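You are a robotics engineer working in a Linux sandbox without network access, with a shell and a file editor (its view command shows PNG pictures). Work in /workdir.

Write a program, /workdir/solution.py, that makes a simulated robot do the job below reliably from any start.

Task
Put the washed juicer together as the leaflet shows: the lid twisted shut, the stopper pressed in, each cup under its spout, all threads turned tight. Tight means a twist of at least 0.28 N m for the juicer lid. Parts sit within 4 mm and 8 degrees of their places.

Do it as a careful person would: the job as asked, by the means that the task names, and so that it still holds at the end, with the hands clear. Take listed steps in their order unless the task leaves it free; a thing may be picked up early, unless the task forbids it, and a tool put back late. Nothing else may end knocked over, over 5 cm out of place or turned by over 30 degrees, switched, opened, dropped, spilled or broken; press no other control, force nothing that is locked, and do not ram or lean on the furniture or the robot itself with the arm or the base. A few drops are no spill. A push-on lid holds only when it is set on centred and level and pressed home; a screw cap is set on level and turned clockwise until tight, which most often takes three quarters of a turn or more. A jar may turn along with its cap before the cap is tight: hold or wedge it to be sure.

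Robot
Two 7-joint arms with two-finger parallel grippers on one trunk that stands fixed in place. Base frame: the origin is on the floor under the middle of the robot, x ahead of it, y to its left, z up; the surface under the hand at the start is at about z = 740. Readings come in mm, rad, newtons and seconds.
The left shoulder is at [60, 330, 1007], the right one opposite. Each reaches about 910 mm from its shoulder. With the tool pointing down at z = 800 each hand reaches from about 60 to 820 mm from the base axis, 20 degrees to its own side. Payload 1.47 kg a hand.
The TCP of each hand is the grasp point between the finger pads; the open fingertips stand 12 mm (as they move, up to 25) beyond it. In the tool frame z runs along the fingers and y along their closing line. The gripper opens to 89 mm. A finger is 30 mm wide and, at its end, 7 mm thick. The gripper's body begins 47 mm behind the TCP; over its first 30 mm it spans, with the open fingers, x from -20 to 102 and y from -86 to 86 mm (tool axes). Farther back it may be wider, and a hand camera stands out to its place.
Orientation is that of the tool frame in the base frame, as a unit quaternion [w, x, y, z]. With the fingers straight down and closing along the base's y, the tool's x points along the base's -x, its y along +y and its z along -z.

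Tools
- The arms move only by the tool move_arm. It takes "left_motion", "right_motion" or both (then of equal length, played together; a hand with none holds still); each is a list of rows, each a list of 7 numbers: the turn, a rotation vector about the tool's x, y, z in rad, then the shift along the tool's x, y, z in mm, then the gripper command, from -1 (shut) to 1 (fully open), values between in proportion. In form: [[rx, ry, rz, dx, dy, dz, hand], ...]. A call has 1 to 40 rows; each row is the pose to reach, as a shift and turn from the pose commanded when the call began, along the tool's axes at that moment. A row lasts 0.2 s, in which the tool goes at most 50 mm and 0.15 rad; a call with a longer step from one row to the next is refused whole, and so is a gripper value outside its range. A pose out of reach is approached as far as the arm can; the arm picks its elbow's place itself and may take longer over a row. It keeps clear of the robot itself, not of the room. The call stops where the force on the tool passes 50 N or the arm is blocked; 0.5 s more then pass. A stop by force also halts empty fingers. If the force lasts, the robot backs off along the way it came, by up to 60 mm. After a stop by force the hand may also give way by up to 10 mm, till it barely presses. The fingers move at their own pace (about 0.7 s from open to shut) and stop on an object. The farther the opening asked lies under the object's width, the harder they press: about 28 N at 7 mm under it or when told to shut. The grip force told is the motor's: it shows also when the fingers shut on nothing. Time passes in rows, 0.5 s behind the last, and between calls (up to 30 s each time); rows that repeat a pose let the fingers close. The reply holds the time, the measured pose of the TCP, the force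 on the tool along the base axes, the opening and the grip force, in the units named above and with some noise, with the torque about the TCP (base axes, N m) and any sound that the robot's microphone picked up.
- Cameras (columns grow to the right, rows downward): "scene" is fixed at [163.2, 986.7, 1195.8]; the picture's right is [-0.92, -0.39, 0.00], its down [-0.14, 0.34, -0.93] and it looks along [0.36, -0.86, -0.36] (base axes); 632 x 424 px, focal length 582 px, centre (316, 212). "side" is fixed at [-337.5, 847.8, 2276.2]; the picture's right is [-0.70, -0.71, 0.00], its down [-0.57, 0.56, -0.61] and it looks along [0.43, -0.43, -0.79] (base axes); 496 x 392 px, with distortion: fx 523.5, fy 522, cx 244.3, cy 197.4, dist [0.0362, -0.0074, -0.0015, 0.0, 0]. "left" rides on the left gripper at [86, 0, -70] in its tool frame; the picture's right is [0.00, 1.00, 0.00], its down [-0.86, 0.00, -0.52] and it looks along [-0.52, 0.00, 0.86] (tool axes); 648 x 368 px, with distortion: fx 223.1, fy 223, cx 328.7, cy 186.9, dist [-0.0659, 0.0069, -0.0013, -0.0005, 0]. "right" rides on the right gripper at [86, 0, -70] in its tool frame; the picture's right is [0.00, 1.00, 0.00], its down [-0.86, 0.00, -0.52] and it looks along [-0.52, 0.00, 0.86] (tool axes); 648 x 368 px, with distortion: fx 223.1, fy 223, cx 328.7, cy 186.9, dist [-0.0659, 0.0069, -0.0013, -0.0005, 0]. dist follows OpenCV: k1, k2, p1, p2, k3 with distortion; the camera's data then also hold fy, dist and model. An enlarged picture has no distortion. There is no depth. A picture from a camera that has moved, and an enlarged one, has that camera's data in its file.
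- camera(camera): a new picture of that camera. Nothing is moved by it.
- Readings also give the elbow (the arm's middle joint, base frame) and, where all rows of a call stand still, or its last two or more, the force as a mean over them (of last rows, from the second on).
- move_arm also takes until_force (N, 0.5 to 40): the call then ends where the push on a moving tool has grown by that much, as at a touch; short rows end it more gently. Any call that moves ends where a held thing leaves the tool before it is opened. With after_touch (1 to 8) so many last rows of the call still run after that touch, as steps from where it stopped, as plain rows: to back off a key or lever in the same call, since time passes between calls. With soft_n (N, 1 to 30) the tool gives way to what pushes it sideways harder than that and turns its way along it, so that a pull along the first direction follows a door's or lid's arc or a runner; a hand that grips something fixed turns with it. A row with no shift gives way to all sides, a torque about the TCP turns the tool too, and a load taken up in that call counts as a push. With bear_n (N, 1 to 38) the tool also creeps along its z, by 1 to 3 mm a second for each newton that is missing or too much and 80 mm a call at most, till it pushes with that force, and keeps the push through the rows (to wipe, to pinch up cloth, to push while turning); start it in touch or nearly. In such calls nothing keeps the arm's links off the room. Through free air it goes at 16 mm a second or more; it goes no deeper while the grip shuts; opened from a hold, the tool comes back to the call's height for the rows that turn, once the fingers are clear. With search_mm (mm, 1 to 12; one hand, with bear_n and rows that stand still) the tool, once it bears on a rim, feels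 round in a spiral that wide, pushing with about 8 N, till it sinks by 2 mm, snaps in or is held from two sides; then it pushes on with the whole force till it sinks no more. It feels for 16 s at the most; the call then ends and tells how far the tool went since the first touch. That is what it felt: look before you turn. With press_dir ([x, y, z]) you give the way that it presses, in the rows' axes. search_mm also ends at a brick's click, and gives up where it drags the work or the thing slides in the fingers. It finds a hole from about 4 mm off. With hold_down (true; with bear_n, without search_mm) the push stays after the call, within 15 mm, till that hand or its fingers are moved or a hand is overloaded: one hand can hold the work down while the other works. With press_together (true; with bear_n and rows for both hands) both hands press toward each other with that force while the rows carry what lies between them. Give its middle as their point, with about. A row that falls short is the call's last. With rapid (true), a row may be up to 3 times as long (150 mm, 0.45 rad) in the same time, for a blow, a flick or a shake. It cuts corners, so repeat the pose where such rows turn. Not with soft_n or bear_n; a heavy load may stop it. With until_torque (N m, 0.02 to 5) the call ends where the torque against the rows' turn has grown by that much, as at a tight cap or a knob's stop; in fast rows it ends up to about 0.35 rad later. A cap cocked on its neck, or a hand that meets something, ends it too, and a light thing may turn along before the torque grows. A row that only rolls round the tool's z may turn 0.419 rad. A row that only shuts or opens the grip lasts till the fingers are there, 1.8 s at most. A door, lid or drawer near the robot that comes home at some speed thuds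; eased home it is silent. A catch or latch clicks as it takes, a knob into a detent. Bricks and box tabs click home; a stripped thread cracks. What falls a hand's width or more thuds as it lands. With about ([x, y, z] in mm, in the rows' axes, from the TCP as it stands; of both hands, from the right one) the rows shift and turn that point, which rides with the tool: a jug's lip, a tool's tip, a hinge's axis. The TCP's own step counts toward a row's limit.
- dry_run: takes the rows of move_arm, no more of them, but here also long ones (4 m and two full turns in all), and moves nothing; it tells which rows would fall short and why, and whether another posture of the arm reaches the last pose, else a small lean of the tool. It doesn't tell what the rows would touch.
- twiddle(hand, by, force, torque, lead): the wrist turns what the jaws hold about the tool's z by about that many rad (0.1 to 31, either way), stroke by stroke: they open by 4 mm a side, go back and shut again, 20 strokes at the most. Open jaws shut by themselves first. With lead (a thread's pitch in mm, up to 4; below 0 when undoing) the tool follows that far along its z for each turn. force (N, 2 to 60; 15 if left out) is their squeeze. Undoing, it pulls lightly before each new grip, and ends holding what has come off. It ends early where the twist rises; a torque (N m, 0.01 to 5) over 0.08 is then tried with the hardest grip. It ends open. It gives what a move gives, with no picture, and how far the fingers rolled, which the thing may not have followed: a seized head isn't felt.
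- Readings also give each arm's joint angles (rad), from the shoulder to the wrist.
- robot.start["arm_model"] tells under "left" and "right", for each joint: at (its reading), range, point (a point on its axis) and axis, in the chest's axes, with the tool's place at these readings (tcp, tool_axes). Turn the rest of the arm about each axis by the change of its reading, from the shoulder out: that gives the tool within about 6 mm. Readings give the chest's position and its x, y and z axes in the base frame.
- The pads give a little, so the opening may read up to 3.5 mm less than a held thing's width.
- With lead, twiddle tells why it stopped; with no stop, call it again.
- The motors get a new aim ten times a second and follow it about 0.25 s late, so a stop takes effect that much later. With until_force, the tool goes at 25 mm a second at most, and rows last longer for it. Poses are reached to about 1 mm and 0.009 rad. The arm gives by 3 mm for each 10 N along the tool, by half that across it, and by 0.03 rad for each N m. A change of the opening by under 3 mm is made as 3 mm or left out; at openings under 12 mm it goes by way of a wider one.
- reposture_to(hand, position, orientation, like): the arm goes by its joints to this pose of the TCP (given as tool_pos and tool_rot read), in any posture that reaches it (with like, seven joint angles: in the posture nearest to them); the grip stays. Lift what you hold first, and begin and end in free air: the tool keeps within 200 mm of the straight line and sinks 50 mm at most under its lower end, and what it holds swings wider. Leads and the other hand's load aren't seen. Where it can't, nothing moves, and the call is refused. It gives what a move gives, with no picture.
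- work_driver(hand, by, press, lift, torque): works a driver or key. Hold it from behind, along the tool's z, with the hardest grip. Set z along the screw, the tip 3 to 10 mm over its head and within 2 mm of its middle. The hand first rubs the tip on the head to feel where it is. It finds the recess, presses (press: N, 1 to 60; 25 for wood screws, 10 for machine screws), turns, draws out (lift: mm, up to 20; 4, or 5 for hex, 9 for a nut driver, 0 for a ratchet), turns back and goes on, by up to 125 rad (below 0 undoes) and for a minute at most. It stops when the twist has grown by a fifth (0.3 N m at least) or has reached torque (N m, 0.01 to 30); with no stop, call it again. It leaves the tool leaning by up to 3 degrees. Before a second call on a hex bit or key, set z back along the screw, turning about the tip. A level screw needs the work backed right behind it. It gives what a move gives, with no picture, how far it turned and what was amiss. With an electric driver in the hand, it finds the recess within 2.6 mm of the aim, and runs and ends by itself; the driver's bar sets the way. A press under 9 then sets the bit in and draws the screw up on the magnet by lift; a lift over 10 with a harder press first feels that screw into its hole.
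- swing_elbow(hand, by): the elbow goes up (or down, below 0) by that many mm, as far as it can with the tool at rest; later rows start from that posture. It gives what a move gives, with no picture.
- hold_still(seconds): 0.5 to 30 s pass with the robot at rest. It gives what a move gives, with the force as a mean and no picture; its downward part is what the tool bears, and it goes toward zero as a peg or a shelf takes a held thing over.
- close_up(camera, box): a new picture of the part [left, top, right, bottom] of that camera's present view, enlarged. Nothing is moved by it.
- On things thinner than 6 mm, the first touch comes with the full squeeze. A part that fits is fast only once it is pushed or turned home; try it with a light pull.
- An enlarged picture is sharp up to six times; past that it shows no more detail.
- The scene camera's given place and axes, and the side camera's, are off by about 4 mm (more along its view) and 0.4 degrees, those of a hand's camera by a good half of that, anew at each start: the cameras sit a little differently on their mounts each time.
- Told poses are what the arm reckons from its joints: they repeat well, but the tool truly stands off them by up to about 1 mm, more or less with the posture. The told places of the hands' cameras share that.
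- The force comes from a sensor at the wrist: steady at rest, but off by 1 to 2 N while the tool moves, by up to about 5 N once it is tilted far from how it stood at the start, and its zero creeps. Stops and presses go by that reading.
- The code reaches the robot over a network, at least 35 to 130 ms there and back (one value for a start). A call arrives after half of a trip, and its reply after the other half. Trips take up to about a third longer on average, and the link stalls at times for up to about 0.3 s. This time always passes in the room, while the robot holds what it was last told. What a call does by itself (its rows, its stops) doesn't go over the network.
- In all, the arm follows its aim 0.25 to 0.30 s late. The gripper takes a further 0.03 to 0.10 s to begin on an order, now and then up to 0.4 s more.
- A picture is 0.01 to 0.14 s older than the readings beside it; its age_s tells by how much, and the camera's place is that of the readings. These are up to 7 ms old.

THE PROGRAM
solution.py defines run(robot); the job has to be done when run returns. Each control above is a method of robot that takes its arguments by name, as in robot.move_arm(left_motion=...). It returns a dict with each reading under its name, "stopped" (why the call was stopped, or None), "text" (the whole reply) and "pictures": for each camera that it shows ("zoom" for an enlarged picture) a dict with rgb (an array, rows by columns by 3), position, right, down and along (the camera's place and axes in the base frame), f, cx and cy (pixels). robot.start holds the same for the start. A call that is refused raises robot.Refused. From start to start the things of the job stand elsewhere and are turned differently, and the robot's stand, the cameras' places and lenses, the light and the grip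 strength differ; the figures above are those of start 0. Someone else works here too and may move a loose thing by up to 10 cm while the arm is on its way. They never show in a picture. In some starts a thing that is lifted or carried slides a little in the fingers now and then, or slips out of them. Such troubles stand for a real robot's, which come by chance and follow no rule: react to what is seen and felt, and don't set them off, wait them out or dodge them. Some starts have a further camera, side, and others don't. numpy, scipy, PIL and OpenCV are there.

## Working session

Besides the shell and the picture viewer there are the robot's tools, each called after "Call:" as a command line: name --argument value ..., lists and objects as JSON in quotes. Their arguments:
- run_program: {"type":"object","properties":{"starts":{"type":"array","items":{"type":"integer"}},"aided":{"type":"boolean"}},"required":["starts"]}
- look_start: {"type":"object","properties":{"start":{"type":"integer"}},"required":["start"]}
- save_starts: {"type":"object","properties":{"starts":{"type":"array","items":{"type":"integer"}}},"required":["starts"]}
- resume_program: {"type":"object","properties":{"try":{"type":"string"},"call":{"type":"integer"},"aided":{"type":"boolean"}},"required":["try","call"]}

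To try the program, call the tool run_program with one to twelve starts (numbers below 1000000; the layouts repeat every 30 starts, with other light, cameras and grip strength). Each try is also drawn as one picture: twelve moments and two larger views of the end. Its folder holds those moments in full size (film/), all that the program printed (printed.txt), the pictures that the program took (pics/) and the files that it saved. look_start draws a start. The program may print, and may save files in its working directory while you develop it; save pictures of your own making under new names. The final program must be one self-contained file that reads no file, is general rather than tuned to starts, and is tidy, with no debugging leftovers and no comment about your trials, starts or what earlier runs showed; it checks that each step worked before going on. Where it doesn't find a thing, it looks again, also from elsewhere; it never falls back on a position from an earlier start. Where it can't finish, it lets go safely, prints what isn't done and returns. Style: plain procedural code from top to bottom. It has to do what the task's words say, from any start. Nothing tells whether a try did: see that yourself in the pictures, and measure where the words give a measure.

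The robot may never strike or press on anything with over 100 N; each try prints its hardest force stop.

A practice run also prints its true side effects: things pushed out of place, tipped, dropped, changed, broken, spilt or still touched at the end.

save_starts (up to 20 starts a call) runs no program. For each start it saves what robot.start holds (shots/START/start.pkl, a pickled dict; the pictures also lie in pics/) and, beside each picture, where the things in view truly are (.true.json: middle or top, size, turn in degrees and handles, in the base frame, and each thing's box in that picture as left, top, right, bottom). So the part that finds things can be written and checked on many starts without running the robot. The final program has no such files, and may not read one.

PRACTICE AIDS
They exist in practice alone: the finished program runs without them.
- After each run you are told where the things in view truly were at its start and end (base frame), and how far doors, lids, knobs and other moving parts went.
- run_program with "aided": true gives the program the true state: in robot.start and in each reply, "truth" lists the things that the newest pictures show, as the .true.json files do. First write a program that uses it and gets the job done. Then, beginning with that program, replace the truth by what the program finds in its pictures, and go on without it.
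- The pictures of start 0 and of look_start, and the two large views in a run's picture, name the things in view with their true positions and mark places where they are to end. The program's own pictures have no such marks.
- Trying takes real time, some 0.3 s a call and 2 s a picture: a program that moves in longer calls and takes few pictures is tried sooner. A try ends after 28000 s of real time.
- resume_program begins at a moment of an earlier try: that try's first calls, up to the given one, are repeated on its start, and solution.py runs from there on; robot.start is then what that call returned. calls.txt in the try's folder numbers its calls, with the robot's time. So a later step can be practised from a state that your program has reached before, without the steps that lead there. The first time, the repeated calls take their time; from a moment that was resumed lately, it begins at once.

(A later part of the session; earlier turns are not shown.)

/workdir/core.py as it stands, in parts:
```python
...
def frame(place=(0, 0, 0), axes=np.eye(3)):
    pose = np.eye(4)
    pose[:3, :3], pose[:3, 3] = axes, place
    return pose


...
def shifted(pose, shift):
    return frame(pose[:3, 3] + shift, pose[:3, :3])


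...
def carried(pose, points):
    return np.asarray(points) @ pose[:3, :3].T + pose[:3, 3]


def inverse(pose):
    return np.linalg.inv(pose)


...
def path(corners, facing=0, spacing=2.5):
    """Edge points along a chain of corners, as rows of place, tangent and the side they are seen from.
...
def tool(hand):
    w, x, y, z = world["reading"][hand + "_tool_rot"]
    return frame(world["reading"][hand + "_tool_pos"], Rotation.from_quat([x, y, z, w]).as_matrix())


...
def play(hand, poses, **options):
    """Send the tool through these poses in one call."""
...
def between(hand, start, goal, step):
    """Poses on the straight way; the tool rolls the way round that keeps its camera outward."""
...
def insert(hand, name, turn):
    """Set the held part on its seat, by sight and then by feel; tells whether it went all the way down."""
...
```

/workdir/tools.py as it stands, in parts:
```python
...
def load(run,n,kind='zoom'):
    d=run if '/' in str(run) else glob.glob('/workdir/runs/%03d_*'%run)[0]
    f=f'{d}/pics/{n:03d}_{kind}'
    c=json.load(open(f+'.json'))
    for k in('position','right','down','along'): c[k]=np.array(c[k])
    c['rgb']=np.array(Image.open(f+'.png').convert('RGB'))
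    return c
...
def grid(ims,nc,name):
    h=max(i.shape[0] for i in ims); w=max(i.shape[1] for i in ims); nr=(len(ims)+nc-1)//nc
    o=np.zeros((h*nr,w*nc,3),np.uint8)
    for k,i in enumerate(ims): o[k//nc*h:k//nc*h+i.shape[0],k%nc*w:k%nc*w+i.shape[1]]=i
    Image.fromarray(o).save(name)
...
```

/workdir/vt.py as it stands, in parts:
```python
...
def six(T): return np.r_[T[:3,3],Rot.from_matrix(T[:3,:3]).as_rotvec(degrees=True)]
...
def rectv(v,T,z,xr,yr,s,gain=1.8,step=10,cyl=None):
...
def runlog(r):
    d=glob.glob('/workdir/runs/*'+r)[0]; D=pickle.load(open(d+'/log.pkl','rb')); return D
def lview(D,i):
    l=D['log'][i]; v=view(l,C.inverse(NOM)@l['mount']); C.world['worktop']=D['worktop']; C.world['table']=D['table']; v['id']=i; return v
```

```bash
cd /workdir; cat show.py vt.py; python show.py 017_start9 61 62 63 65; cat runs/017_start28/printed.txt | head -20; sed -n 265,272p runs/017_start28/calls.txt | cut -c1-400
```

```text
from vt import *
import sys
ims=[]
for a in sys.argv[1:]:
    if 'start' in a: D=runlog(a); continue
    if a[0]=='v': ims.append(overlay(lview(D,int(a[1:])),C.alone('seal'),np.eye(4),txt=a)); continue
    f=D['fits'][int(a)]; v=lview(D,f['ids'][-1])
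    e,p=C.features(v,f['model'],f['F'],f['others'],*f['a'][1:2]); s,c=C.likeness(v,e,p,f['F'][None],.8)
    ims.append(overlay(v,f['model'],f['F'],f['others'],txt=f"#{a} {f['who']} m{f['mark']:.2f} s{s[0]:.2f} c{c[0]:.2f} n{len(e)}"))
tools.grid(ims,3 if len(ims)>4 else 2,'m.png')
import pickle,glob,numpy as np,cv2,tools,core as C,time
from PIL import Image
np.set_printoptions(precision=2,suppress=True,linewidth=190)
def logs(pat='runs/01[34]_*'):
    return {f.split('/')[-2]:pickle.load(open(f,'rb')) for f in sorted(glob.glob('/workdir/'+pat+'/log.pkl'))}
from scipy.spatial.transform import Rotation as Rot
NOM=C.frame(C.CAMERA_PLACE,C.CAMERA_AXES)
def view(l,mount=None,fromtool=True):
    C.world['mount']={l['hand']:NOM if mount is None else NOM@mount}
    r={}
    for h in C.HANDS:
        T=l['tool'][h]; x,y,z,w=Rot.from_matrix(T[:3,:3]).as_quat(); r[h+'_tool_pos']=T[:3,3]; r[h+'_tool_rot']=[w,x,y,z]; r[h+'_opening']=l['opening'][h]
    C.world['reading']=r
    v=C.make_view(l["hand"],l["pic"],l.get("dist",200)); v['rgb']=l['pic']['rgb'].astype(np.float32)
    return v
def six(T): return np.r_[T[:3,3],Rot.from_matrix(T[:3,:3]).as_rotvec(degrees=True)]
def overlay(v,model,pose,others={},gain=1.5,txt=None):
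    rgb=v['rgb'] if 'rgb' in v else np.clip(v['image']**2-6,0,255)
    im=np.clip(255*(rgb/255.)**(1/gain),0,255).astype(np.uint8).copy()
    e,p=C.features(v,model,pose,others)
    if len(e):
        aim,w=C.match_edges(v,e,pose,0.8); ok=np.abs(w).sum(1)>0
        for u,o in zip(C.project(v,e[:,:3],pose),ok):
            a,b=int(round(u[0])),int(round(u[1])); im[b:b+2,a:a+2]=(0,255,0) if o else (255,0,255)
    if txt: cv2.putText(im,txt,(3,14),0,0.5,(255,255,0),1)
    return im
def setup(log):
    C.world['table']=740.
    C.world['worktop']={h:C.worktop_colour([view(l) for l in log if l['tag']=='survey' and l['hand']==h]) for h in C.HANDS}
def rectv(v,T,z,xr,yr,s,gain=1.8,step=10,cyl=None):
    xs=np.arange(xr[0],xr[1],1/s); ys=np.arange(yr[1],yr[0],-1/s)
    X,Y=np.meshgrid(xs,ys)
    if cyl: P=np.dstack([cyl*np.cos(X/cyl),cyl*np.sin(X/cyl),Y])
    else: P=np.dstack([X,Y,0*X+z])
    im=C.sample(v['rgb'],C.project(v,P,T))
    im=np.clip(255*(im/255)**(1/gain),0,255).astype(np.uint8).copy(); ov=im.copy()
    for x in range(int(np.ceil(xr[0]/step))*step,int(xr[1]),step):
        a=int(round((x-xr[0])*s)); cv2.line(ov,(a,0),(a,len(ys)),(255,255,255),1); cv2.putText(im,str(x),(a+1,10),0,0.33,(255,255,0),1)
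    for y in range(int(np.ceil(yr[0]/step))*step,int(yr[1]),step):
        b=int(round((yr[1]-y)*s)); cv2.line(ov,(0,b),(len(xs),b),(255,255,255),1); cv2.putText(im,str(y),(1,b-2),0,0.33,(255,255,0),1)
    return cv2.addWeighted(im,0.8,ov,0.2,0)
def get(L,MM,k,tag,n):
    P,log=L[k]; l=[l for l in log if l['tag']==tag][0]; M,off=MM[k,l['hand']]
    return view(l,M,True),C.shifted(P[n],off)
def runlog(r):
    d=glob.glob('/workdir/runs/*'+r)[0]; D=pickle.load(open(d+'/log.pkl','rb')); return D
def lview(D,i):
    l=D['log'][i]; v=view(l,C.inverse(NOM)@l['mount']); C.world['worktop']=D['worktop']; C.world['table']=D['table']; v['id']=i; return v
gate: the right arm did not get where it was sent
gate: the right arm did not get where it was sent
gate: the right arm did not get where it was sent
gate: the right arm did not get where it was sent
265 389.3 s hold_still
266 392.5 s move_arm
267 393.5 s hold_still
268 394.5 s move_arm
269 396.3 s move_arm
270 398.2 s move_arm
271 402.3 s move_arm
272 403.8 s move_arm
```

View /workdir/m.png

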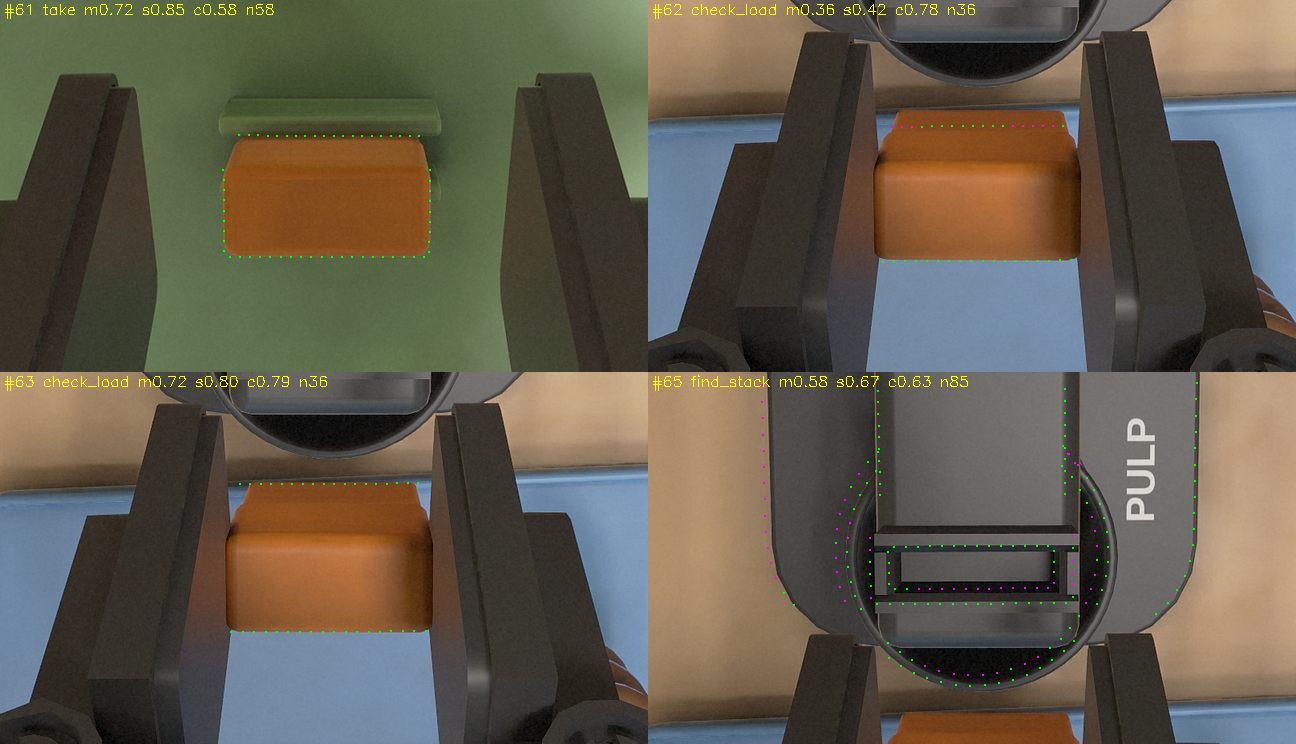

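```bash
cd /workdir; cat > t7.py <<'E'
from vt import *
ims=[]
for r,idx in (('017_start9',[65,71]),('017_start28',[65]),('017_start0',None)):
    D=runlog(r)
    if idx is None:
        idx=[i for i,f in enumerate(D['fits']) if f['who']=='find_stack' and 'stopper' in f['model'] and 'gate' not in f['model']][1:2]
    for i in idx:
        f=D['fits'][i]; l=D['log'][f['ids'][-1]]; v=lview(D,f['ids'][-1])
        T=l['truth']['bowl']; print(r,i,six(T), six(l['truth']['motor']))
        ims.append(rectv(v,T,36,(-25,25),(80,120),12,step=5))
tools.grid(ims,2,'m.png')
E
python t7.py; cat truthlib.py | head -60
```

```text
017_start9 65 [546.  22. 865.   0.   0.  -2.] [546.  21. 740.   0.   0.  -2.]
017_start9 71 [547.  22. 865.   0.   0.  -2.] [546.  22. 740.   0.   0.  -2.]
017_start28 65 [641. 169. 865.   0.   0.   5.] [641. 169. 740.   0.   0.   6.]
017_start0 65 [506. 110. 865.   0.   0.  -7.] [506. 110. 740.   0.   0.  -6.]
import json,glob,numpy as np
NAMES={'juicer motor':'motor','black pulp cup':'black cup','white juice cup':'white cup','juicing bowl':'bowl','orange shaft seal':'seal','white wiper cage':'cage','juicer strainer':'strainer','brown auger':'auger','black hopper':'hopper','red pusher':'pusher','orange pulp gate':'gate','juicer lid':'lid','orange juice stopper':'stopper'}
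def poses(things):
    import core as C
    return {NAMES[t['name']]:C.upright([*t['centre'][:2],t['foot_top_z'][0]],t['yaw']+90) for t in things if t['name'] in NAMES}
def layout(s):
    T={}
    for f in glob.glob(f'/workdir/shots/{s}/pics/*.true.json'):
        for t in json.load(open(f))['things']: T[t['name']]=t
    return poses(T.values())
```

View /workdir/m.png

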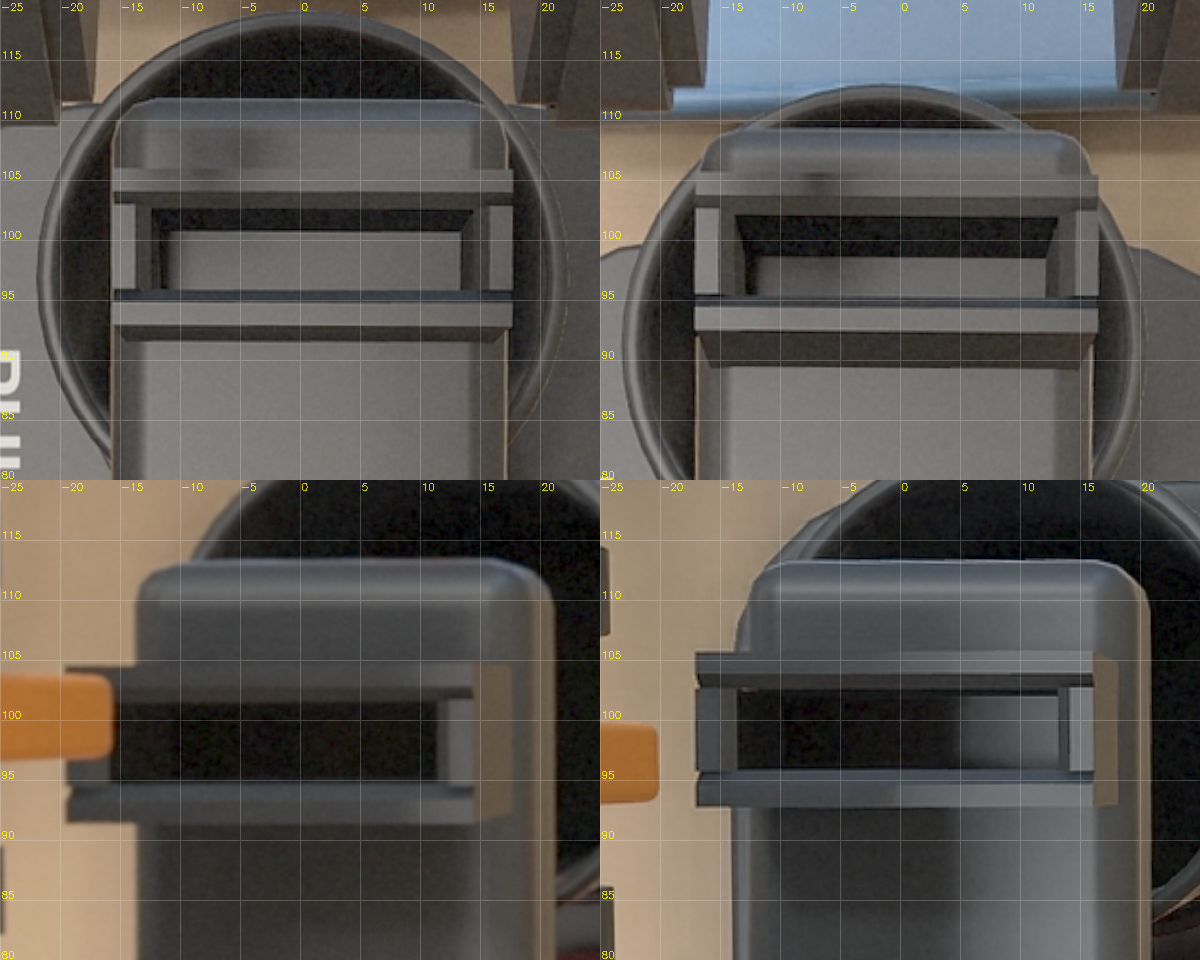

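```bash
cd /workdir; cat > t7.py <<'E'
from vt import *
ims=[]
def side(v,P,axis,off,r=(-20,20),zr=(-8,42),s=10):
    # plane with normal axis at offset
    if axis=='y': T=P@C.frame((0,off,0),np.array([[1,0,0],[0,0,1],[0,-1,0]]).T)
    else: T=P@C.frame((off,0,0),np.array([[0,1,0],[0,0,1],[1,0,0]]).T)
    return rectv(v,T,0,r,zr,s,step=5)
for r,i,ax in (('017_start9',62,'y'),('017_start28',66,'x'),('017_start0',66,'x')):
    D=runlog(r); f=D['fits'][i]; v=lview(D,f['ids'][-1]); P=f['pose']@f['model']['gate']
    eye=C.carried(C.inverse(P),v['camera'][:3,3]); print(r,eye)
    k=0 if ax=='x' else 1
    for off in ((6,3) if ax=='y' else (13,12)):
        ims.append(side(v,P,ax,off*np.sign(eye[k])))
tools.grid(ims,3,'m.png')
E
python t7.py; python - <<'E'
import json,glob
for f in glob.glob('/workdir/shots/0/pics/*.true.json')[:4]:
    for t in json.load(open(f))['things']:
        if 'gate' in t['name']: print(t)
E
```

```text
017_start9 [ -1.76 -46.61 152.28]
017_start28 [ 72.19  -0.05 137.43]
017_start0 [ 67.2   -2.99 142.97]
{'name': 'orange pulp gate', 'centre': [413.0, -227.0, 762.0], 'size': [12.0, 26.0, 36.0], 'yaw': -90.0, 'tilt': 0, 'foot_top_z': [744.0, 780.0], 'box': [305, 166, 313, 175]}
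{'name': 'orange pulp gate', 'centre': [413.0, -227.0, 762.0], 'size': [12.0, 26.0, 36.0], 'yaw': -90.0, 'tilt': 0, 'foot_top_z': [744.0, 780.0], 'box': [419, 183, 432, 194]}
{'name': 'orange pulp gate', 'centre': [413.0, -227.0, 762.0], 'size': [12.0, 26.0, 36.0], 'yaw': -90.0, 'tilt': 0, 'foot_top_z': [744.0, 780.0], 'box': [307, 131, 314, 150]}
{'name': 'orange pulp gate', 'centre': [413.0, -227.0, 762.0], 'size': [12.0, 26.0, 36.0], 'yaw': -90.0, 'tilt': 0, 'foot_top_z': [744.0, 780.0], 'box': [62, 111, 89, 131]}
```

View /workdir/m.png

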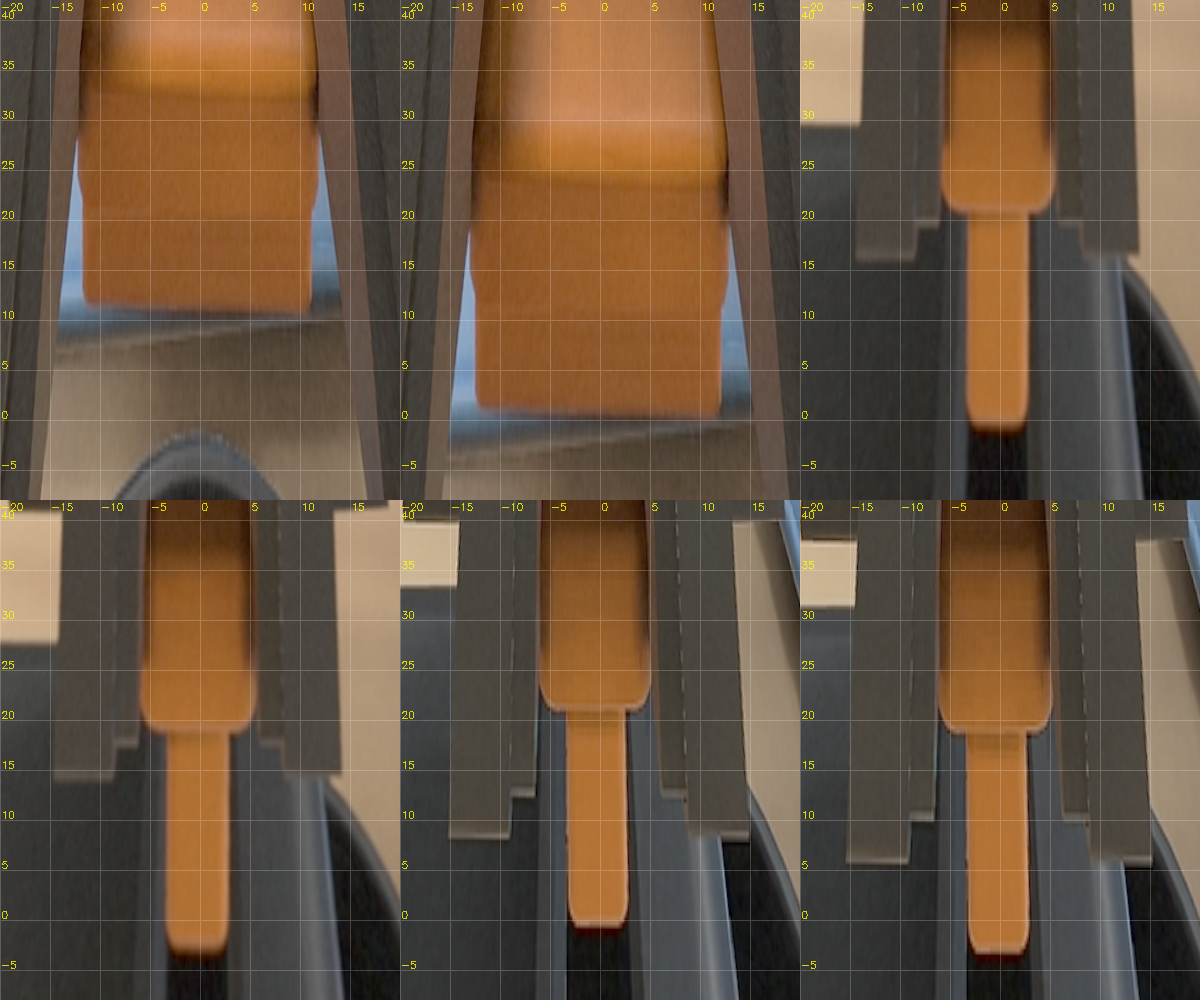

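```bash
cd /workdir; cat > solution.py <<'E'
import sys; sys.path.insert(0,'/workdir')
import numpy as np, core as C
np.set_printoptions(precision=1,suppress=True,linewidth=200)
def run(robot):
    W=C.world; W.update(robot=robot,reading=robot.start,asked={'left':22,'right':0},holding={'left':None,'right':None})
    r=robot.start
    print(C.tool('right'), r['right_force'], r['right_joint angles'], r['right_elbow'])
    goal=C.shifted(C.tool('right'),C.UP*45)
    r=C.play('right',C.between('right',C.tool('right'),goal,8))
    print(r['text']); print(C.tool('right')-goal)
E
```

```text
(no output)
```

Call:
resume_program --try "runs/017_start28" --call 269

```text
start 28: the program ran to its end; ended at 398 s after 1 calls; force stops 0; side effects: none; picture: runs/018_start28/film.png
truly, at the start (base frame, mm): juicer motor middle [641.0, 169.0, 825.0], turned -84.0 degrees; black pulp cup middle [488.0, 383.0, 794.0], turned -90.0 degrees; white juice cup middle [486.0, -250.0, 794.0], turned -90.0 degrees; juicing bowl middle [700.0, 475.0, 777.0], turned -90.0 degrees; orange shaft seal middle [606.0, -55.0, 748.0], turned -90.0 degrees; white wiper cage middle [708.0, -82.0, 776.0], turned -90.0 degrees; juicer strainer middle [711.0, -230.0, 782.0], turned -90.0 degrees; brown auger middle [586.0, 405.0, 784.0], turned -90.0 degrees; black hopper middle [505.0, -80.0, 765.0], turned -90.0 degrees; red pusher middle [590.0, -250.0, 790.0], turned -90.0 degrees; orange pulp gate middle [563.0, -177.0, 762.0], turned -90.0 degrees; juicer lid middle [518.0, 538.0, 798.0], turned -90.0 degrees; orange juice stopper middle [596.0, -120.0, 757.0], turned -90.0 degrees; green tray middle [608.0, -155.0, 748.0], turned -90.0 degrees
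truly, at the end (base frame, mm): juicer motor middle [641.0, 169.0, 825.0], turned -84.0 degrees; black pulp cup middle [629.0, 273.0, 800.0], turned -144.0 degrees; white juice cup middle [652.0, 66.0, 800.0], turned 6.0 degrees; juicing bowl middle [640.0, 169.0, 898.0], turned -85.0 degrees; orange shaft seal middle [640.0, 169.0, 881.0], turned -70.0 degrees; white wiper cage middle [708.0, -82.0, 776.0], turned -90.0 degrees; juicer strainer middle [711.0, -230.0, 782.0], turned -90.0 degrees; brown auger middle [586.0, 405.0, 784.0], turned -90.0 degrees; black hopper middle [505.0, -80.0, 765.0], turned -90.0 degrees; red pusher middle [590.0, -250.0, 790.0], turned -90.0 degrees; orange pulp gate middle [632.0, 267.0, 907.0], turned -85.0 degrees; juicer lid middle [518.0, 538.0, 798.0], turned -90.0 degrees; orange juice stopper middle [650.0, 71.0, 905.0], turned -40.0 degrees; blue tray middle [608.0, 475.0, 746.0], turned -90.0 degrees; green tray middle [608.0, -155.0, 748.0], turned -90.0 degrees; juicer leaflet middle [920.0, 489.0, 873.0], turned -86.0 degrees
[[  0.7   0.5   0.4 648.1]
 [  0.4  -0.9   0.3 113. ]
 [  0.5   0.   -0.9 958. ]
 [  0.    0.    0.    1. ]] [-2.6, -2.9, 15.3] [0.387, 0.618, 0.353, 1.45, -0.461, 0.599, 0.415] [247.9, -234.0, 1216.9]
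time: 398.1
left_tool_pos: [630.7, 266.8, 967.2]
left_tool_rot: [-0.01, 0.995, 0.05, 0.088]
left_force: [0.0, -0.3, -0.2]
left_ft_torque: [0.08, -0.02, -0.01]
left_opening: 21.6
left_grasp_force: 0.1
left_joint angles: [0.147, 0.223, -0.021, 1.81, -0.056, 0.939, 0.255]
left_elbow: [175.1, 314.0, 1281.0]
right_tool_pos: [647.7, 112.5, 987.2]
right_tool_rot: [-0.067, 0.932, 0.252, 0.251]
right_force: [0.0, 0.1, 0.1]
right_ft_torque: [-0.03, -0.01, 0.0]
right_opening: 0.0
right_grasp_force: 22.7
right_joint angles: [0.384, 0.599, 0.374, 1.391, -0.424, 0.693, 0.377]
right_elbow: [243.0, -235.0, 1222.1]
right joints allow a turn about the tool's z of: [3.316, -3.665]
chest position: [-0.0, -0.1, 1006.9]
chest axes: [[1.0, 0.0, 0.0], [0.0, 1.0, 0.0], [0.0, 0.0, 1.0]]
[[  0.    0.   -0.   -0.4]
 [  0.    0.   -0.   -0.5]
 [ -0.    0.   -0.  -15.8]
 [  0.    0.    0.    0. ]]
```

```bash
cd /workdir; cat runs/017_start8/printed.txt | tail -20; cat runs/017_start8/dev.txt | cut -c1-400; tail -8 runs/017_start8/calls.txt; ls runs/017_start8 runs/017_start8/film
```

```text
Traceback (most recent call last):
  File "/workdir/dev.py", line 69, in run
    try: C.run(robot)
         ~~~~~^^^^^^^
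  File "/workdir/core.py", line 1168, in run
    calibrate(hand)
    ~~~~~~~~~^^^^^^
  File "/workdir/core.py", line 878, in calibrate
    rest(hand)
    ~~~~^^^^^^
  File "/workdir/core.py", line 545, in rest
    travel(hand, goal)
    ~~~~~~^^^^^^^^^^^^
  File "/workdir/core.py", line 531, in travel
    follow(hand, [within_reach(hand, pose) for pose in poses])
    ~~~~~~^^^^^^^^^^^^^^^^^^^^^^^^^^^^^^^^^^^^^^^^^^^^^^^^^^^^
  File "/workdir/core.py", line 503, in follow
    raise Setback(f"the {hand} arm did not get where it was sent")
core.Setback: the right arm did not get where it was sent
[25] #0 calibrate motor mark 0.74 chg [ 0.3  0.6 -2.6  0.   0.   0.1] err [ 0.7  2.8 -2.6] yaw 0.5 lean 0.0
[25] #1 calibrate motor mark 0.57 chg [-0.3 -0.6 -2.5  0.   0.   0.1] err [ 0.7  2.8 -2.5] yaw -179.4 lean 0.0
[37] follow<travel<rest right {} tcp 1057.3 F [-0.4  0.4 -0.4] Tz -0.02 op 88.8 the right forearm leant on something, up to 75 N / stopped in row 13 (right hand): the arm was blocked; the commanded pose is now the measured one
[37] end [] table 739.715110921205
30 65.6 s move_arm
31 65.6 s close_up
32 68.1 s move_arm
33 68.1 s close_up
34 70.5 s move_arm
35 70.6 s close_up
36 72.8 s swing_elbow
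37 75.8 s move_arm
runs/017_start8:
calls.txt
dev.txt
film
film.png
log.pkl
pics
printed.txt
solution.py

runs/017_start8/film:
00_0s.png
01_7s.png
02_13s.png
03_20s.png
04_42s.png
05_49s.png
06_55s.png
07_60s.png
08_66s.png
09_71s.png
10_76s.png
11_76s.png
```

View /workdir/runs/017_start8/film.png

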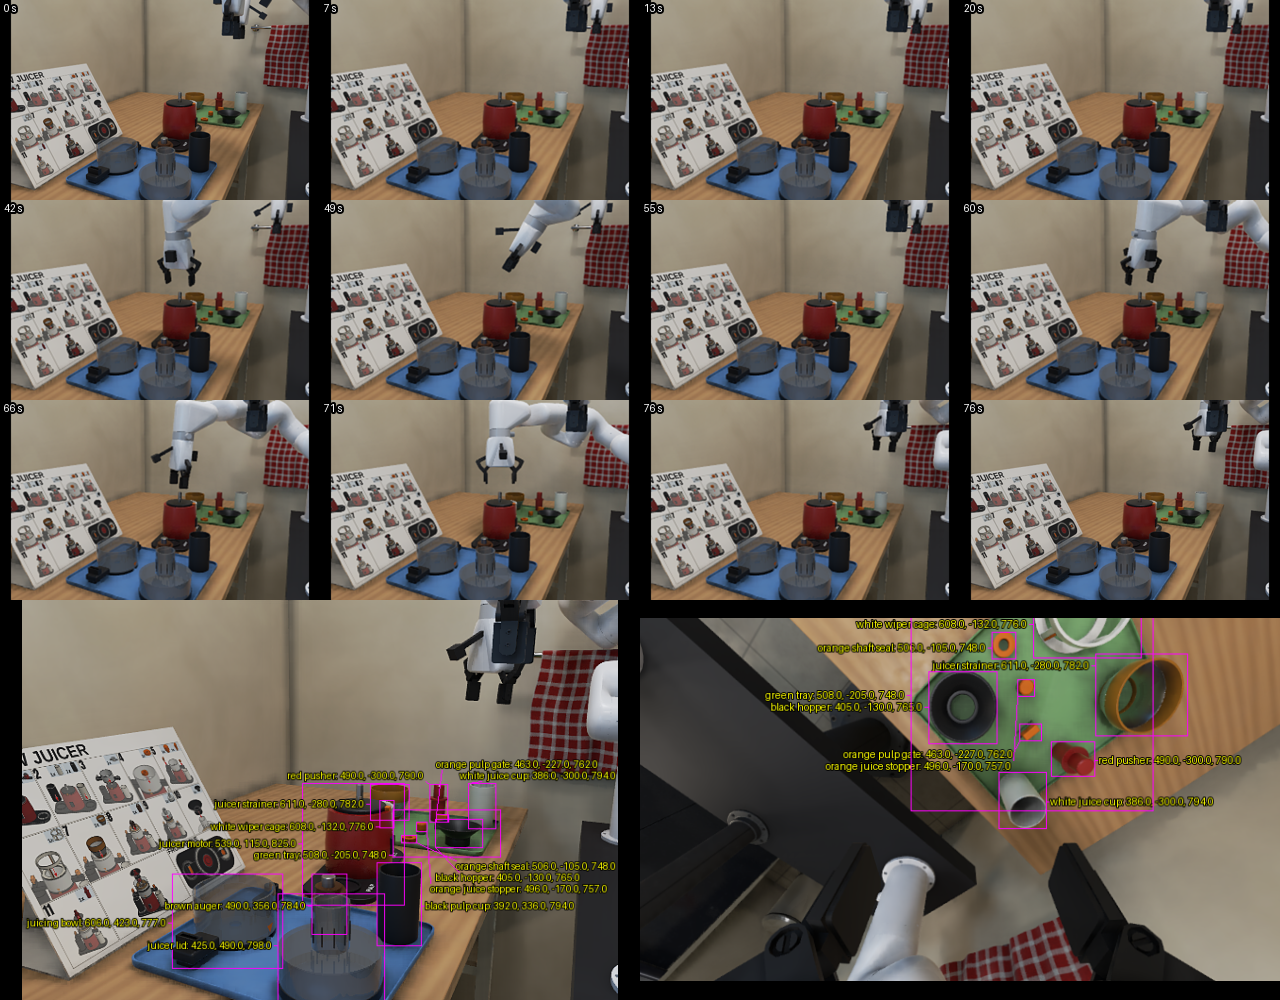

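```bash
cd /workdir; awk '/===== bowl/,/===== lid/' runs/017_start0/dev.txt | grep -v "load_on<unload\|sight\|let_go\|plan\|feel_way<take" | sed -e 's/; the commanded pose now.*//' -e 's/<fit_part//' | cut -c1-260 | grep -v "find_stack"; awk '/===== hopper/,0' runs/017_start0/dev.txt | grep -v "load_on<unload\|let_go\|feel_way<take" | sed -e 's/; the commanded pose now.*//' -e 's/<fit_part//' | cut -c1-200
```

```text
[99] ===== bowl t=172
[107] #28 take bowl mark 0.53 chg [-0.1 -0.1 -0.3  0.   0.  -0. ] err [ 0.5  1.3 -0.1] yaw -0.2 lean 0.0
[116] #29 check_load bowl mark 0.52 chg [-0.4 -0.2  0.6  0.1 -0.2 -0.6] err [ 0.4  0.4 -0.6] yaw -0.5 lean 0.4
[116] #30 check_load bowl mark 0.50 chg [ 0.1 -0.7 -0.6  0.4 -0.3 -0.5] err [0.7 1.1 0.2] yaw -0.6 lean 0.5
[121] #33 check_load bowl mark 0.55 chg [-0.3 -0.   0.1 -0.   0.2 -0.2] err [-0.1  0.7  0.3] yaw -0.3 lean 0.3
[121] #34 check_load bowl mark 0.55 chg [-0.3  0.   0.1 -0.   0.2 -0.2] err [-0.1  0.7  0.3] yaw -0.3 lean 0.3
[125] load_on<insert left foot 914.6 F [ 0.  -0.1 -2.1] Tz -0.01
[126] feel_way<insert left {'until_force': 3} foot 864.3 F [ 0.  -0.1 -1.5] Tz -0.02 op 4.3 stopped in row 37 (left hand): touch
[133] #37 check_seat bowl mark 0.66 chg [ 0.3 -0.6 -0.3 -0.3 -0.1 -0.2] err [ 0.3  0.7 -0.6] yaw 0.5 lean 0.3
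[133] ===== seal t=222
[140] #39 take seal mark 0.64 chg [-0.   0.  -0.3  0.   0.   0. ] err [ 0.2  0.2 -0.6] yaw 0.0 lean 0.0
[149] #40 check_load seal mark 0.35 chg [-0.2  0.1 -0.1 -0.  -0.3 -0. ] err [ 0.8  0.7 -0.8] yaw 0.2 lean 0.3
[149] #41 check_load seal mark 0.37 chg [-1.   0.2  1.2 -0.  -1.9 -0. ] err [-0.3 -0.2 -2.1] yaw 0.2 lean 1.9
[154] feel_way<insert right {'until_force': 6} foot 921.8 F [-0.2  0.2 -0.2] Tz 0.02 op 28.1 
[155] #44 check_load seal mark 0.40 chg [ 0.1 -0.1  0.1  0.  -0.1  0. ] err [-0.4  0.1 -0.3] yaw -0.1 lean 0.1
[155] #45 check_load seal mark 0.42 chg [-1.2  0.1  1.8 -0.  -1.9 -0. ] err [-1.7 -1.1 -2. ] yaw -0.1 lean 1.8
[157] load_on<insert right foot 914.9 F [-0.3 -0.1 -0.5] Tz 0.01
[158] feel_way<insert right {'until_force': 3} foot 906.1 F [-0.3 -0.1 -0.6] Tz 0.00 op 30.0 stopped in row 9 (right hand): touch
[159] bear<insert right {'bear_n': 25, 'search_mm': 4} foot 876.1 F [0.4 0.6 8. ] Tz -0.01 op 30.5 the right tool went since the first touch: [-1.8, 0.0, -0.1]
[160] bear<insert right {'bear_n': 25} foot 876.1 F [-5.2 -6.  24.6] Tz 0.01 op 30.5 
[176] #48 check_seat seal mark 0.67 chg [-0.2 -0.2  0.3  0.  -0.1 -0. ] err [-0.5  0.5 -0. ] yaw -0.2 lean 0.1
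[176] ===== stopper t=291
[182] #50 take stopper mark 0.69 chg [-0.   0.1  0.6  0.   0.   0. ] err [0.8 0.6 0.5] yaw 0.0 lean 0.0
[196] feel_way<hold_bowl left {'until_force': 3} tcp 955.4 F [-0.2  0.2  0.7] Tz -0.01 op 0.0 stopped in row 10 (left hand): touch
[197] bear<hold_bowl left {'bear_n': 16, 'hold_down': True} tcp 955.3 F [-4.5  1.9 15.7] Tz 0.00 op 0.0 
[199] #51 check_load stopper mark 0.53 chg [-0.1  0.   0.1 -0.  -0.1  0. ] err [0.7 0.5 0.4] yaw 0.0 lean 0.0
[199] #52 check_load stopper mark 0.53 chg [-0.3 -0.   0.5  0.  -0.2 -0. ] err [0.4 0.4 0. ] yaw 0.0 lean 0.2
[205] #55 check_load stopper mark 0.52 chg [ 0.2 -0.  -0.1  0.   0.2 -0. ] err [0.3 0.9 0.5] yaw 0.1 lean 0.6
[205] #56 check_load stopper mark 0.53 chg [ 0.5 -0.  -0.7  0.   0.5 -0. ] err [0.7 1.2 1.1] yaw 0.1 lean 0.8
[209] load_on<insert right foot 905.8 F [-0.1  0.2 -0.6] Tz 0.01
[210] feel_way<insert right {'until_force': 3} foot 893.4 F [ 0.9  0.2 -0.4] Tz 0.01 op 21.6 stopped in row 10 (right hand): touch
[211] bear<insert right {'bear_n': 28} foot 888.3 F [-5.9 -5.4 25.1] Tz 0.03 op 21.6 heard: snap
[229] #59 check_seat stopper mark 0.70 chg [-0.3  0.4  0.4 -0.1 -0.1 -0. ] err [0.4 0.1 0. ] yaw 0.9 lean 0.2
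[229] ===== gate t=358
[236] #61 take gate mark 0.65 chg [-0.3  0.4 -1.4  0.   0.  -0.2] err [ 0.8  0.6 -2.2] yaw -0.3 lean 0.0
[252] feel_way<hold_bowl right {'until_force': 3} tcp 955.2 F [-0.2  0.1  0.3] Tz 0.01 op 0.0 stopped in row 11 (right hand): touch
[253] bear<hold_bowl right {'bear_n': 16, 'hold_down': True} tcp 955.2 F [-4.3 -3.7 16.8] Tz 0.02 op 0.0 
[255] #62 check_load gate mark 0.33 chg [-0.6 -0.  -0.2 -0.  -0.3  0. ] err [-0.5  0.9 -1.6] yaw 0.0 lean 0.2
[255] #63 check_load gate mark 0.34 chg [-0.8 -0.  -0.   0.  -0.5 -0. ] err [-0.7  1.  -1.9] yaw 0.0 lean 0.4
[261] #66 check_load gate mark 0.43 chg [-0.  0. -0.  0. -0. -0.] err [-0.9  1.2 -1.5] yaw 0.0 lean 0.2
[261] #67 check_load gate mark 0.40 chg [-0.1  0.   0.1  0.  -0.  -0. ] err [-0.9  1.2 -1.6] yaw 0.0 lean 0.2
[265] load_on<insert left foot 906.1 F [ 0.2 -0.2  1.1] Tz -0.01
[266] feel_way<insert left {'until_force': 3} foot 898.5 F [ 0.1 -0.1  1.3] Tz -0.01 op 11.5 stopped in row 7 (left hand): touch
[267] bear<insert left {'bear_n': 8, 'search_mm': 4} foot 886.9 F [-3.9  0.   9.6] Tz -0.03 op 11.5 the left tool went since the first touch: [-1.1, 0.7, 0.0]
[284] #70 check_seat gate mark 0.65 chg [-0.2 -0.8 -1.   0.5 -0.1 -0.6] err [-0.3 -0.1 -1.3] yaw 0.4 lean 0.5
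[284] ===== cage t=449
[292] #73 take cage mark 0.66 chg [-0.1  0.   0.2  0.   0.   0.2] err [0.2 0.9 1.3] yaw -0.4 lean 0.0
[301] #74 check_load cage mark 0.59 chg [ 1.4  0.4  0.6  0.  -0.3 -1.7] err [1.  0.3 1.7] yaw 1.2 lean 0.4
[301] #75 check_load cage mark 0.60 chg [ 1.4  0.5  1.   0.1 -0.4 -1.8] err [0.9 0.3 1.4] yaw 1.3 lean 0.5
[306] #78 check_load cage mark 0.62 chg [ 0.1  0.2  0.1 -0.1  0.  -0.1] err [-0.1  0.3  1.4] yaw 1.5 lean 0.5
[306] #79 check_load cage mark 0.61 chg [ 0.   0.2  0.2 -0.   0.  -0.1] err [-0.2  0.3  1.3] yaw 1.5 lean 0.4
[310] load_on<insert right foot 935.4 F [-0.1 -0.1 -1. ] Tz 0.01
[311] feel_way<insert right {'until_force': 3} foot 877.7 F [ 0.  -0.5  1.5] Tz 0.03 op 6.5 
[312] feel_way<insert right {'until_force': 3} foot 877.3 F [-0.3  0.1  0.3] Tz 0.02 op 6.5 stopped in row 3 (right hand): touch
[318] #82 check_seat cage mark 0.70 chg [ 1.  -0.7  1.6  0.1 -0.1 -0.6] err [0.3 1.2 1.3] yaw 1.5 lean 0.1
[318] ===== strainer t=499
[325] #84 take strainer mark 0.56 chg [-0.5 -0.   0.5  0.   0.   0. ] err [-0.4  0.8 -0.2] yaw 0.0 lean 0.0
[334] #85 check_load strainer mark 0.54 chg [-0.4  0.5 -0.2 -0.3 -0.5 -0.3] err [-0.5  0.2  0.6] yaw -0.8 lean 0.4
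[334] #86 check_load strainer mark 0.57 chg [-0.5  0.4 -0.6 -0.5 -0.7 -0. ] err [-0.5  0.   0.9] yaw -1.1 lean 0.7
[339] #89 check_load strainer mark 0.52 chg [ 0.   0.1 -0.1 -0.  -0.2  0. ] err [-1.1  0.3  0.3] yaw -0.7 lean 0.1
[339] #90 check_load strainer mark 0.51 chg [ 0.1  0.1 -0.2  0.  -0.2  0. ] err [-1.1  0.3  0.3] yaw -0.6 lean 0.1
[343] load_on<insert right foot 946.8 F [-0.1  0.2 -1. ] Tz 0.02
[344] feel_way<insert right {'until_force': 3} foot 888.5 F [-0.3  0.1 -0.8] Tz 0.01 op 5.3 
[345] feel_way<insert right {'until_force': 3} foot 877.6 F [-0.1  0.2  0. ] Tz 0.01 op 5.3 stopped in row 10 (right hand): touch
[351] #93 check_seat strainer mark 0.63 chg [ 1.5 -1.  -0.1  0.3 -0.2 -0. ] err [-0.2  0.9 -0.4] yaw -0.6 lean 0.4
[351] ===== auger t=548
[358] #95 take auger mark 0.57 chg [-0.2 -0.3  0.1  0.   0.  -1. ] err [ 0.3  0.5 -0.8] yaw 0.5 lean 0.0
[367] #96 check_load auger mark 0.57 chg [ 0.  -0.2 -0.2  0.   0.3 -0. ] err [ 1.7 -0.1  0.5] yaw 0.9 lean 0.7
[367] #97 check_load auger mark 0.58 chg [-0.5  0.4 -1.3 -0.   4.  -0. ] err [ 4.1 -1.7  1.9] yaw 0.9 lean 4.3
[372] feel_way<insert left {'until_force': 6} foot 921.9 F [ 0.   0.  -0.8] Tz 0.00 op 19.7 
[373] #100 check_load auger mark 0.56 chg [ 0.2  0.  -0.3 -0.   0.5 -0. ] err [ 1.5 -0.6  0.2] yaw 0.3 lean 0.5
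[373] #101 check_load auger mark 0.54 chg [-0.6  0.2 -0.8 -0.   3.3  0. ] err [ 3.  -1.4  0.9] yaw 0.3 lean 3.2
[377] load_on<insert left foot 914.3 F [ 0.1  0.1 -0.7] Tz -0.01
[378] feel_way<insert left {'until_force': 3} foot 886.0 F [0.8 0.3 0.5] Tz 0.01 op 19.7 stopped in row 23 (left hand): touch
[384] #104 check_seat auger mark 0.55 chg [-0.5  0.1  0.9  0.6  0.5 -0.7] err [0.9 0.2 0.6] yaw 0.5 lean 0.8
[384] ===== lid t=597
[442] ===== hopper t=694
[442] plan right heading 30 tilt 45 turn 0 cost 12.6
[446] #116 sight hopper mark 0.53 chg [-1.6 -2.2  0.6  0.   0.   0. ] err [-0.1 -0.3  0.3] yaw 0.0 lean 0.0
[446] plan right heading 30 tilt 45 turn 0 cost 12.6
[450] #117 take hopper mark 0.52 chg [0.2 0.3 0.9 0.  0.  0. ] err [0.  0.  1.2] yaw 0.0 lean 0.0
[459] #118 check_load hopper mark 0.58 chg [-0.1  0.   0.4 -1.2  0.3 -0.4] err [0.1 0.5 2.6] yaw -0.1 lean 1.1
[459] #119 check_load hopper mark 0.56 chg [-0.8 -0.1  1.7 -0.9  0.4 -0.1] err [-0.8  1.3  2. ] yaw -0.4 lean 0.8
[460] #120 find_stack motor mark 0.36 chg [ 0.2 -0.1  0.   0.   0.   1. ] err [ 1.  -0.5 -0.3] yaw -0.3 lean 0.0
[461] #121 find_stack motor mark 0.27 chg [ 0.  -0.2  0.   0.   0.  -0. ] err [ 1.  -0.7 -0.3] yaw -0.3 lean 0.0
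[464] #122 check_load hopper mark 0.59 chg [-0.1 -0.   0.2  0.   0.  -0.1] err [-1.4  1.5  0.7] yaw 0.7 lean 0.1
[464] #123 check_load hopper mark 0.59 chg [-0.4 -0.1  1.1  0.2  0.  -0.1] err [-2.   2.   0.3] yaw 0.6 lean 0.3
[468] load_on<insert right foot 1033.7 F [-0.3  0.2 -0.6] Tz -0.03
[469] feel_way<insert right {'until_force': 3} foot 1013.6 F [-0.9  0.5  0.1] Tz 0.02 op 4.3 stopped in row 17 (right hand): touch
[475] #124 find_stack motor mark 0.39 chg [-0.6 -0.7  0.   0.   0.   1. ] err [ 0.4 -1.1 -0.3] yaw 0.7 lean 0.0
[476] #125 find_stack motor mark 0.33 chg [-0.5  0.   0.   0.   0.   0. ] err [-0.1 -1.  -0.3] yaw 0.7 lean 0.0
[476] #126 check_seat hopper mark 0.63 chg [ 0.4 -0.9  1.3 -0.1  0.7  0. ] err [-1.5 -0.9  1. ] yaw 0.8 lean 0.7
[476] ===== pusher t=742
[476] plan right heading -60 tilt 15 turn 135 cost 8.8
[480] #127 sight pusher mark 0.49 chg [-0.1  0.   0.5  0.   0.   0. ] err [-0.6 -0.5  0.2] yaw 0.0 lean 0.0
[480] plan right heading -60 tilt 15 turn 135 cost 8.8
[483] #128 take pusher mark 0.49 chg [0.6 0.1 1.  0.  0.  0. ] err [ 0.  -0.3  1.2] yaw 0.0 lean 0.0
[492] #129 check_load pusher mark 0.51 chg [-0.2 -0.2 -0.1 -0.   0.6 -0. ] err [0.3 0.4 1.3] yaw -0.4 lean 0.6
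[492] #130 check_load pusher mark 0.51 chg [-0.5 -0.3  0.1 -0.1  0.7 -0. ] err [0.2 0.3 1.1] yaw -0.4 lean 0.7
[493] #131 find_stack motor mark 0.47 chg [ 0.9  1.2  0.   0.   0.  -0.2] err [ 0.9  0.  -0.3] yaw 0.5 lean 0.0
[494] #132 find_stack motor mark 0.71 chg [ 0.1 -0.1  0.   0.   0.   0. ] err [ 1.  -0.1 -0.3] yaw 0.5 lean 0.0
[498] feel_way<insert right {'until_force': 6} foot 1047.0 F [-0.4  0.4 -0.7] Tz 0.00 op 25.7 
[499] #133 check_load pusher mark 0.50 chg [ 0.1  0.  -0.1 -0.1 -0.1 -0. ] err [0.3 1.  1. ] yaw -0.2 lean 0.3
[499] #134 check_load pusher mark 0.46 chg [-2.  -0.2 -1.9  0.   7.4  0. ] err [1.3 4.5 3.1] yaw 0.1 lean 7.7
[502] load_on<insert right foot 1039.5 F [-0.5  0.3 -0.7] Tz -0.01
[503] feel_way<insert right {'until_force': 3} foot 980.7 F [-0.4  0.5 -0.7] Tz -0.01 op 25.7 
[504] feel_way<insert right {'until_force': 3} foot 979.7 F [-0.2  0.1  0.2] Tz 0.00 op 25.7 stopped in row 3 (right hand): touch
[509] #135 find_stack motor mark 0.46 chg [-0.3  0.5  0.   0.   0.   0.1] err [ 0.7  0.5 -0.3] yaw 0.6 lean 0.0
[510] #136 find_stack motor mark 0.33 chg [ 0.3 -0.2  0.   0.   0.  -0. ] err [ 1.   0.3 -0.3] yaw 0.6 lean 0.0
[510] #137 check_seat pusher mark 0.60 chg [-0.3  0.5  2.  -0.2 -0.1  0. ] err [-0.3  0.5  1.7] yaw 0.5 lean 0.3
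[511] end ['black cup', 'white cup', 'bowl', 'seal', 'stopper', 'gate', 'cage', 'strainer', 'auger', 'lid', 'hopper', 'pusher'] table 739.6899294810231
```

```bash
cd /workdir; python show.py 017_start0 109 113 120 121 124 131
```

```text
(no output)
```

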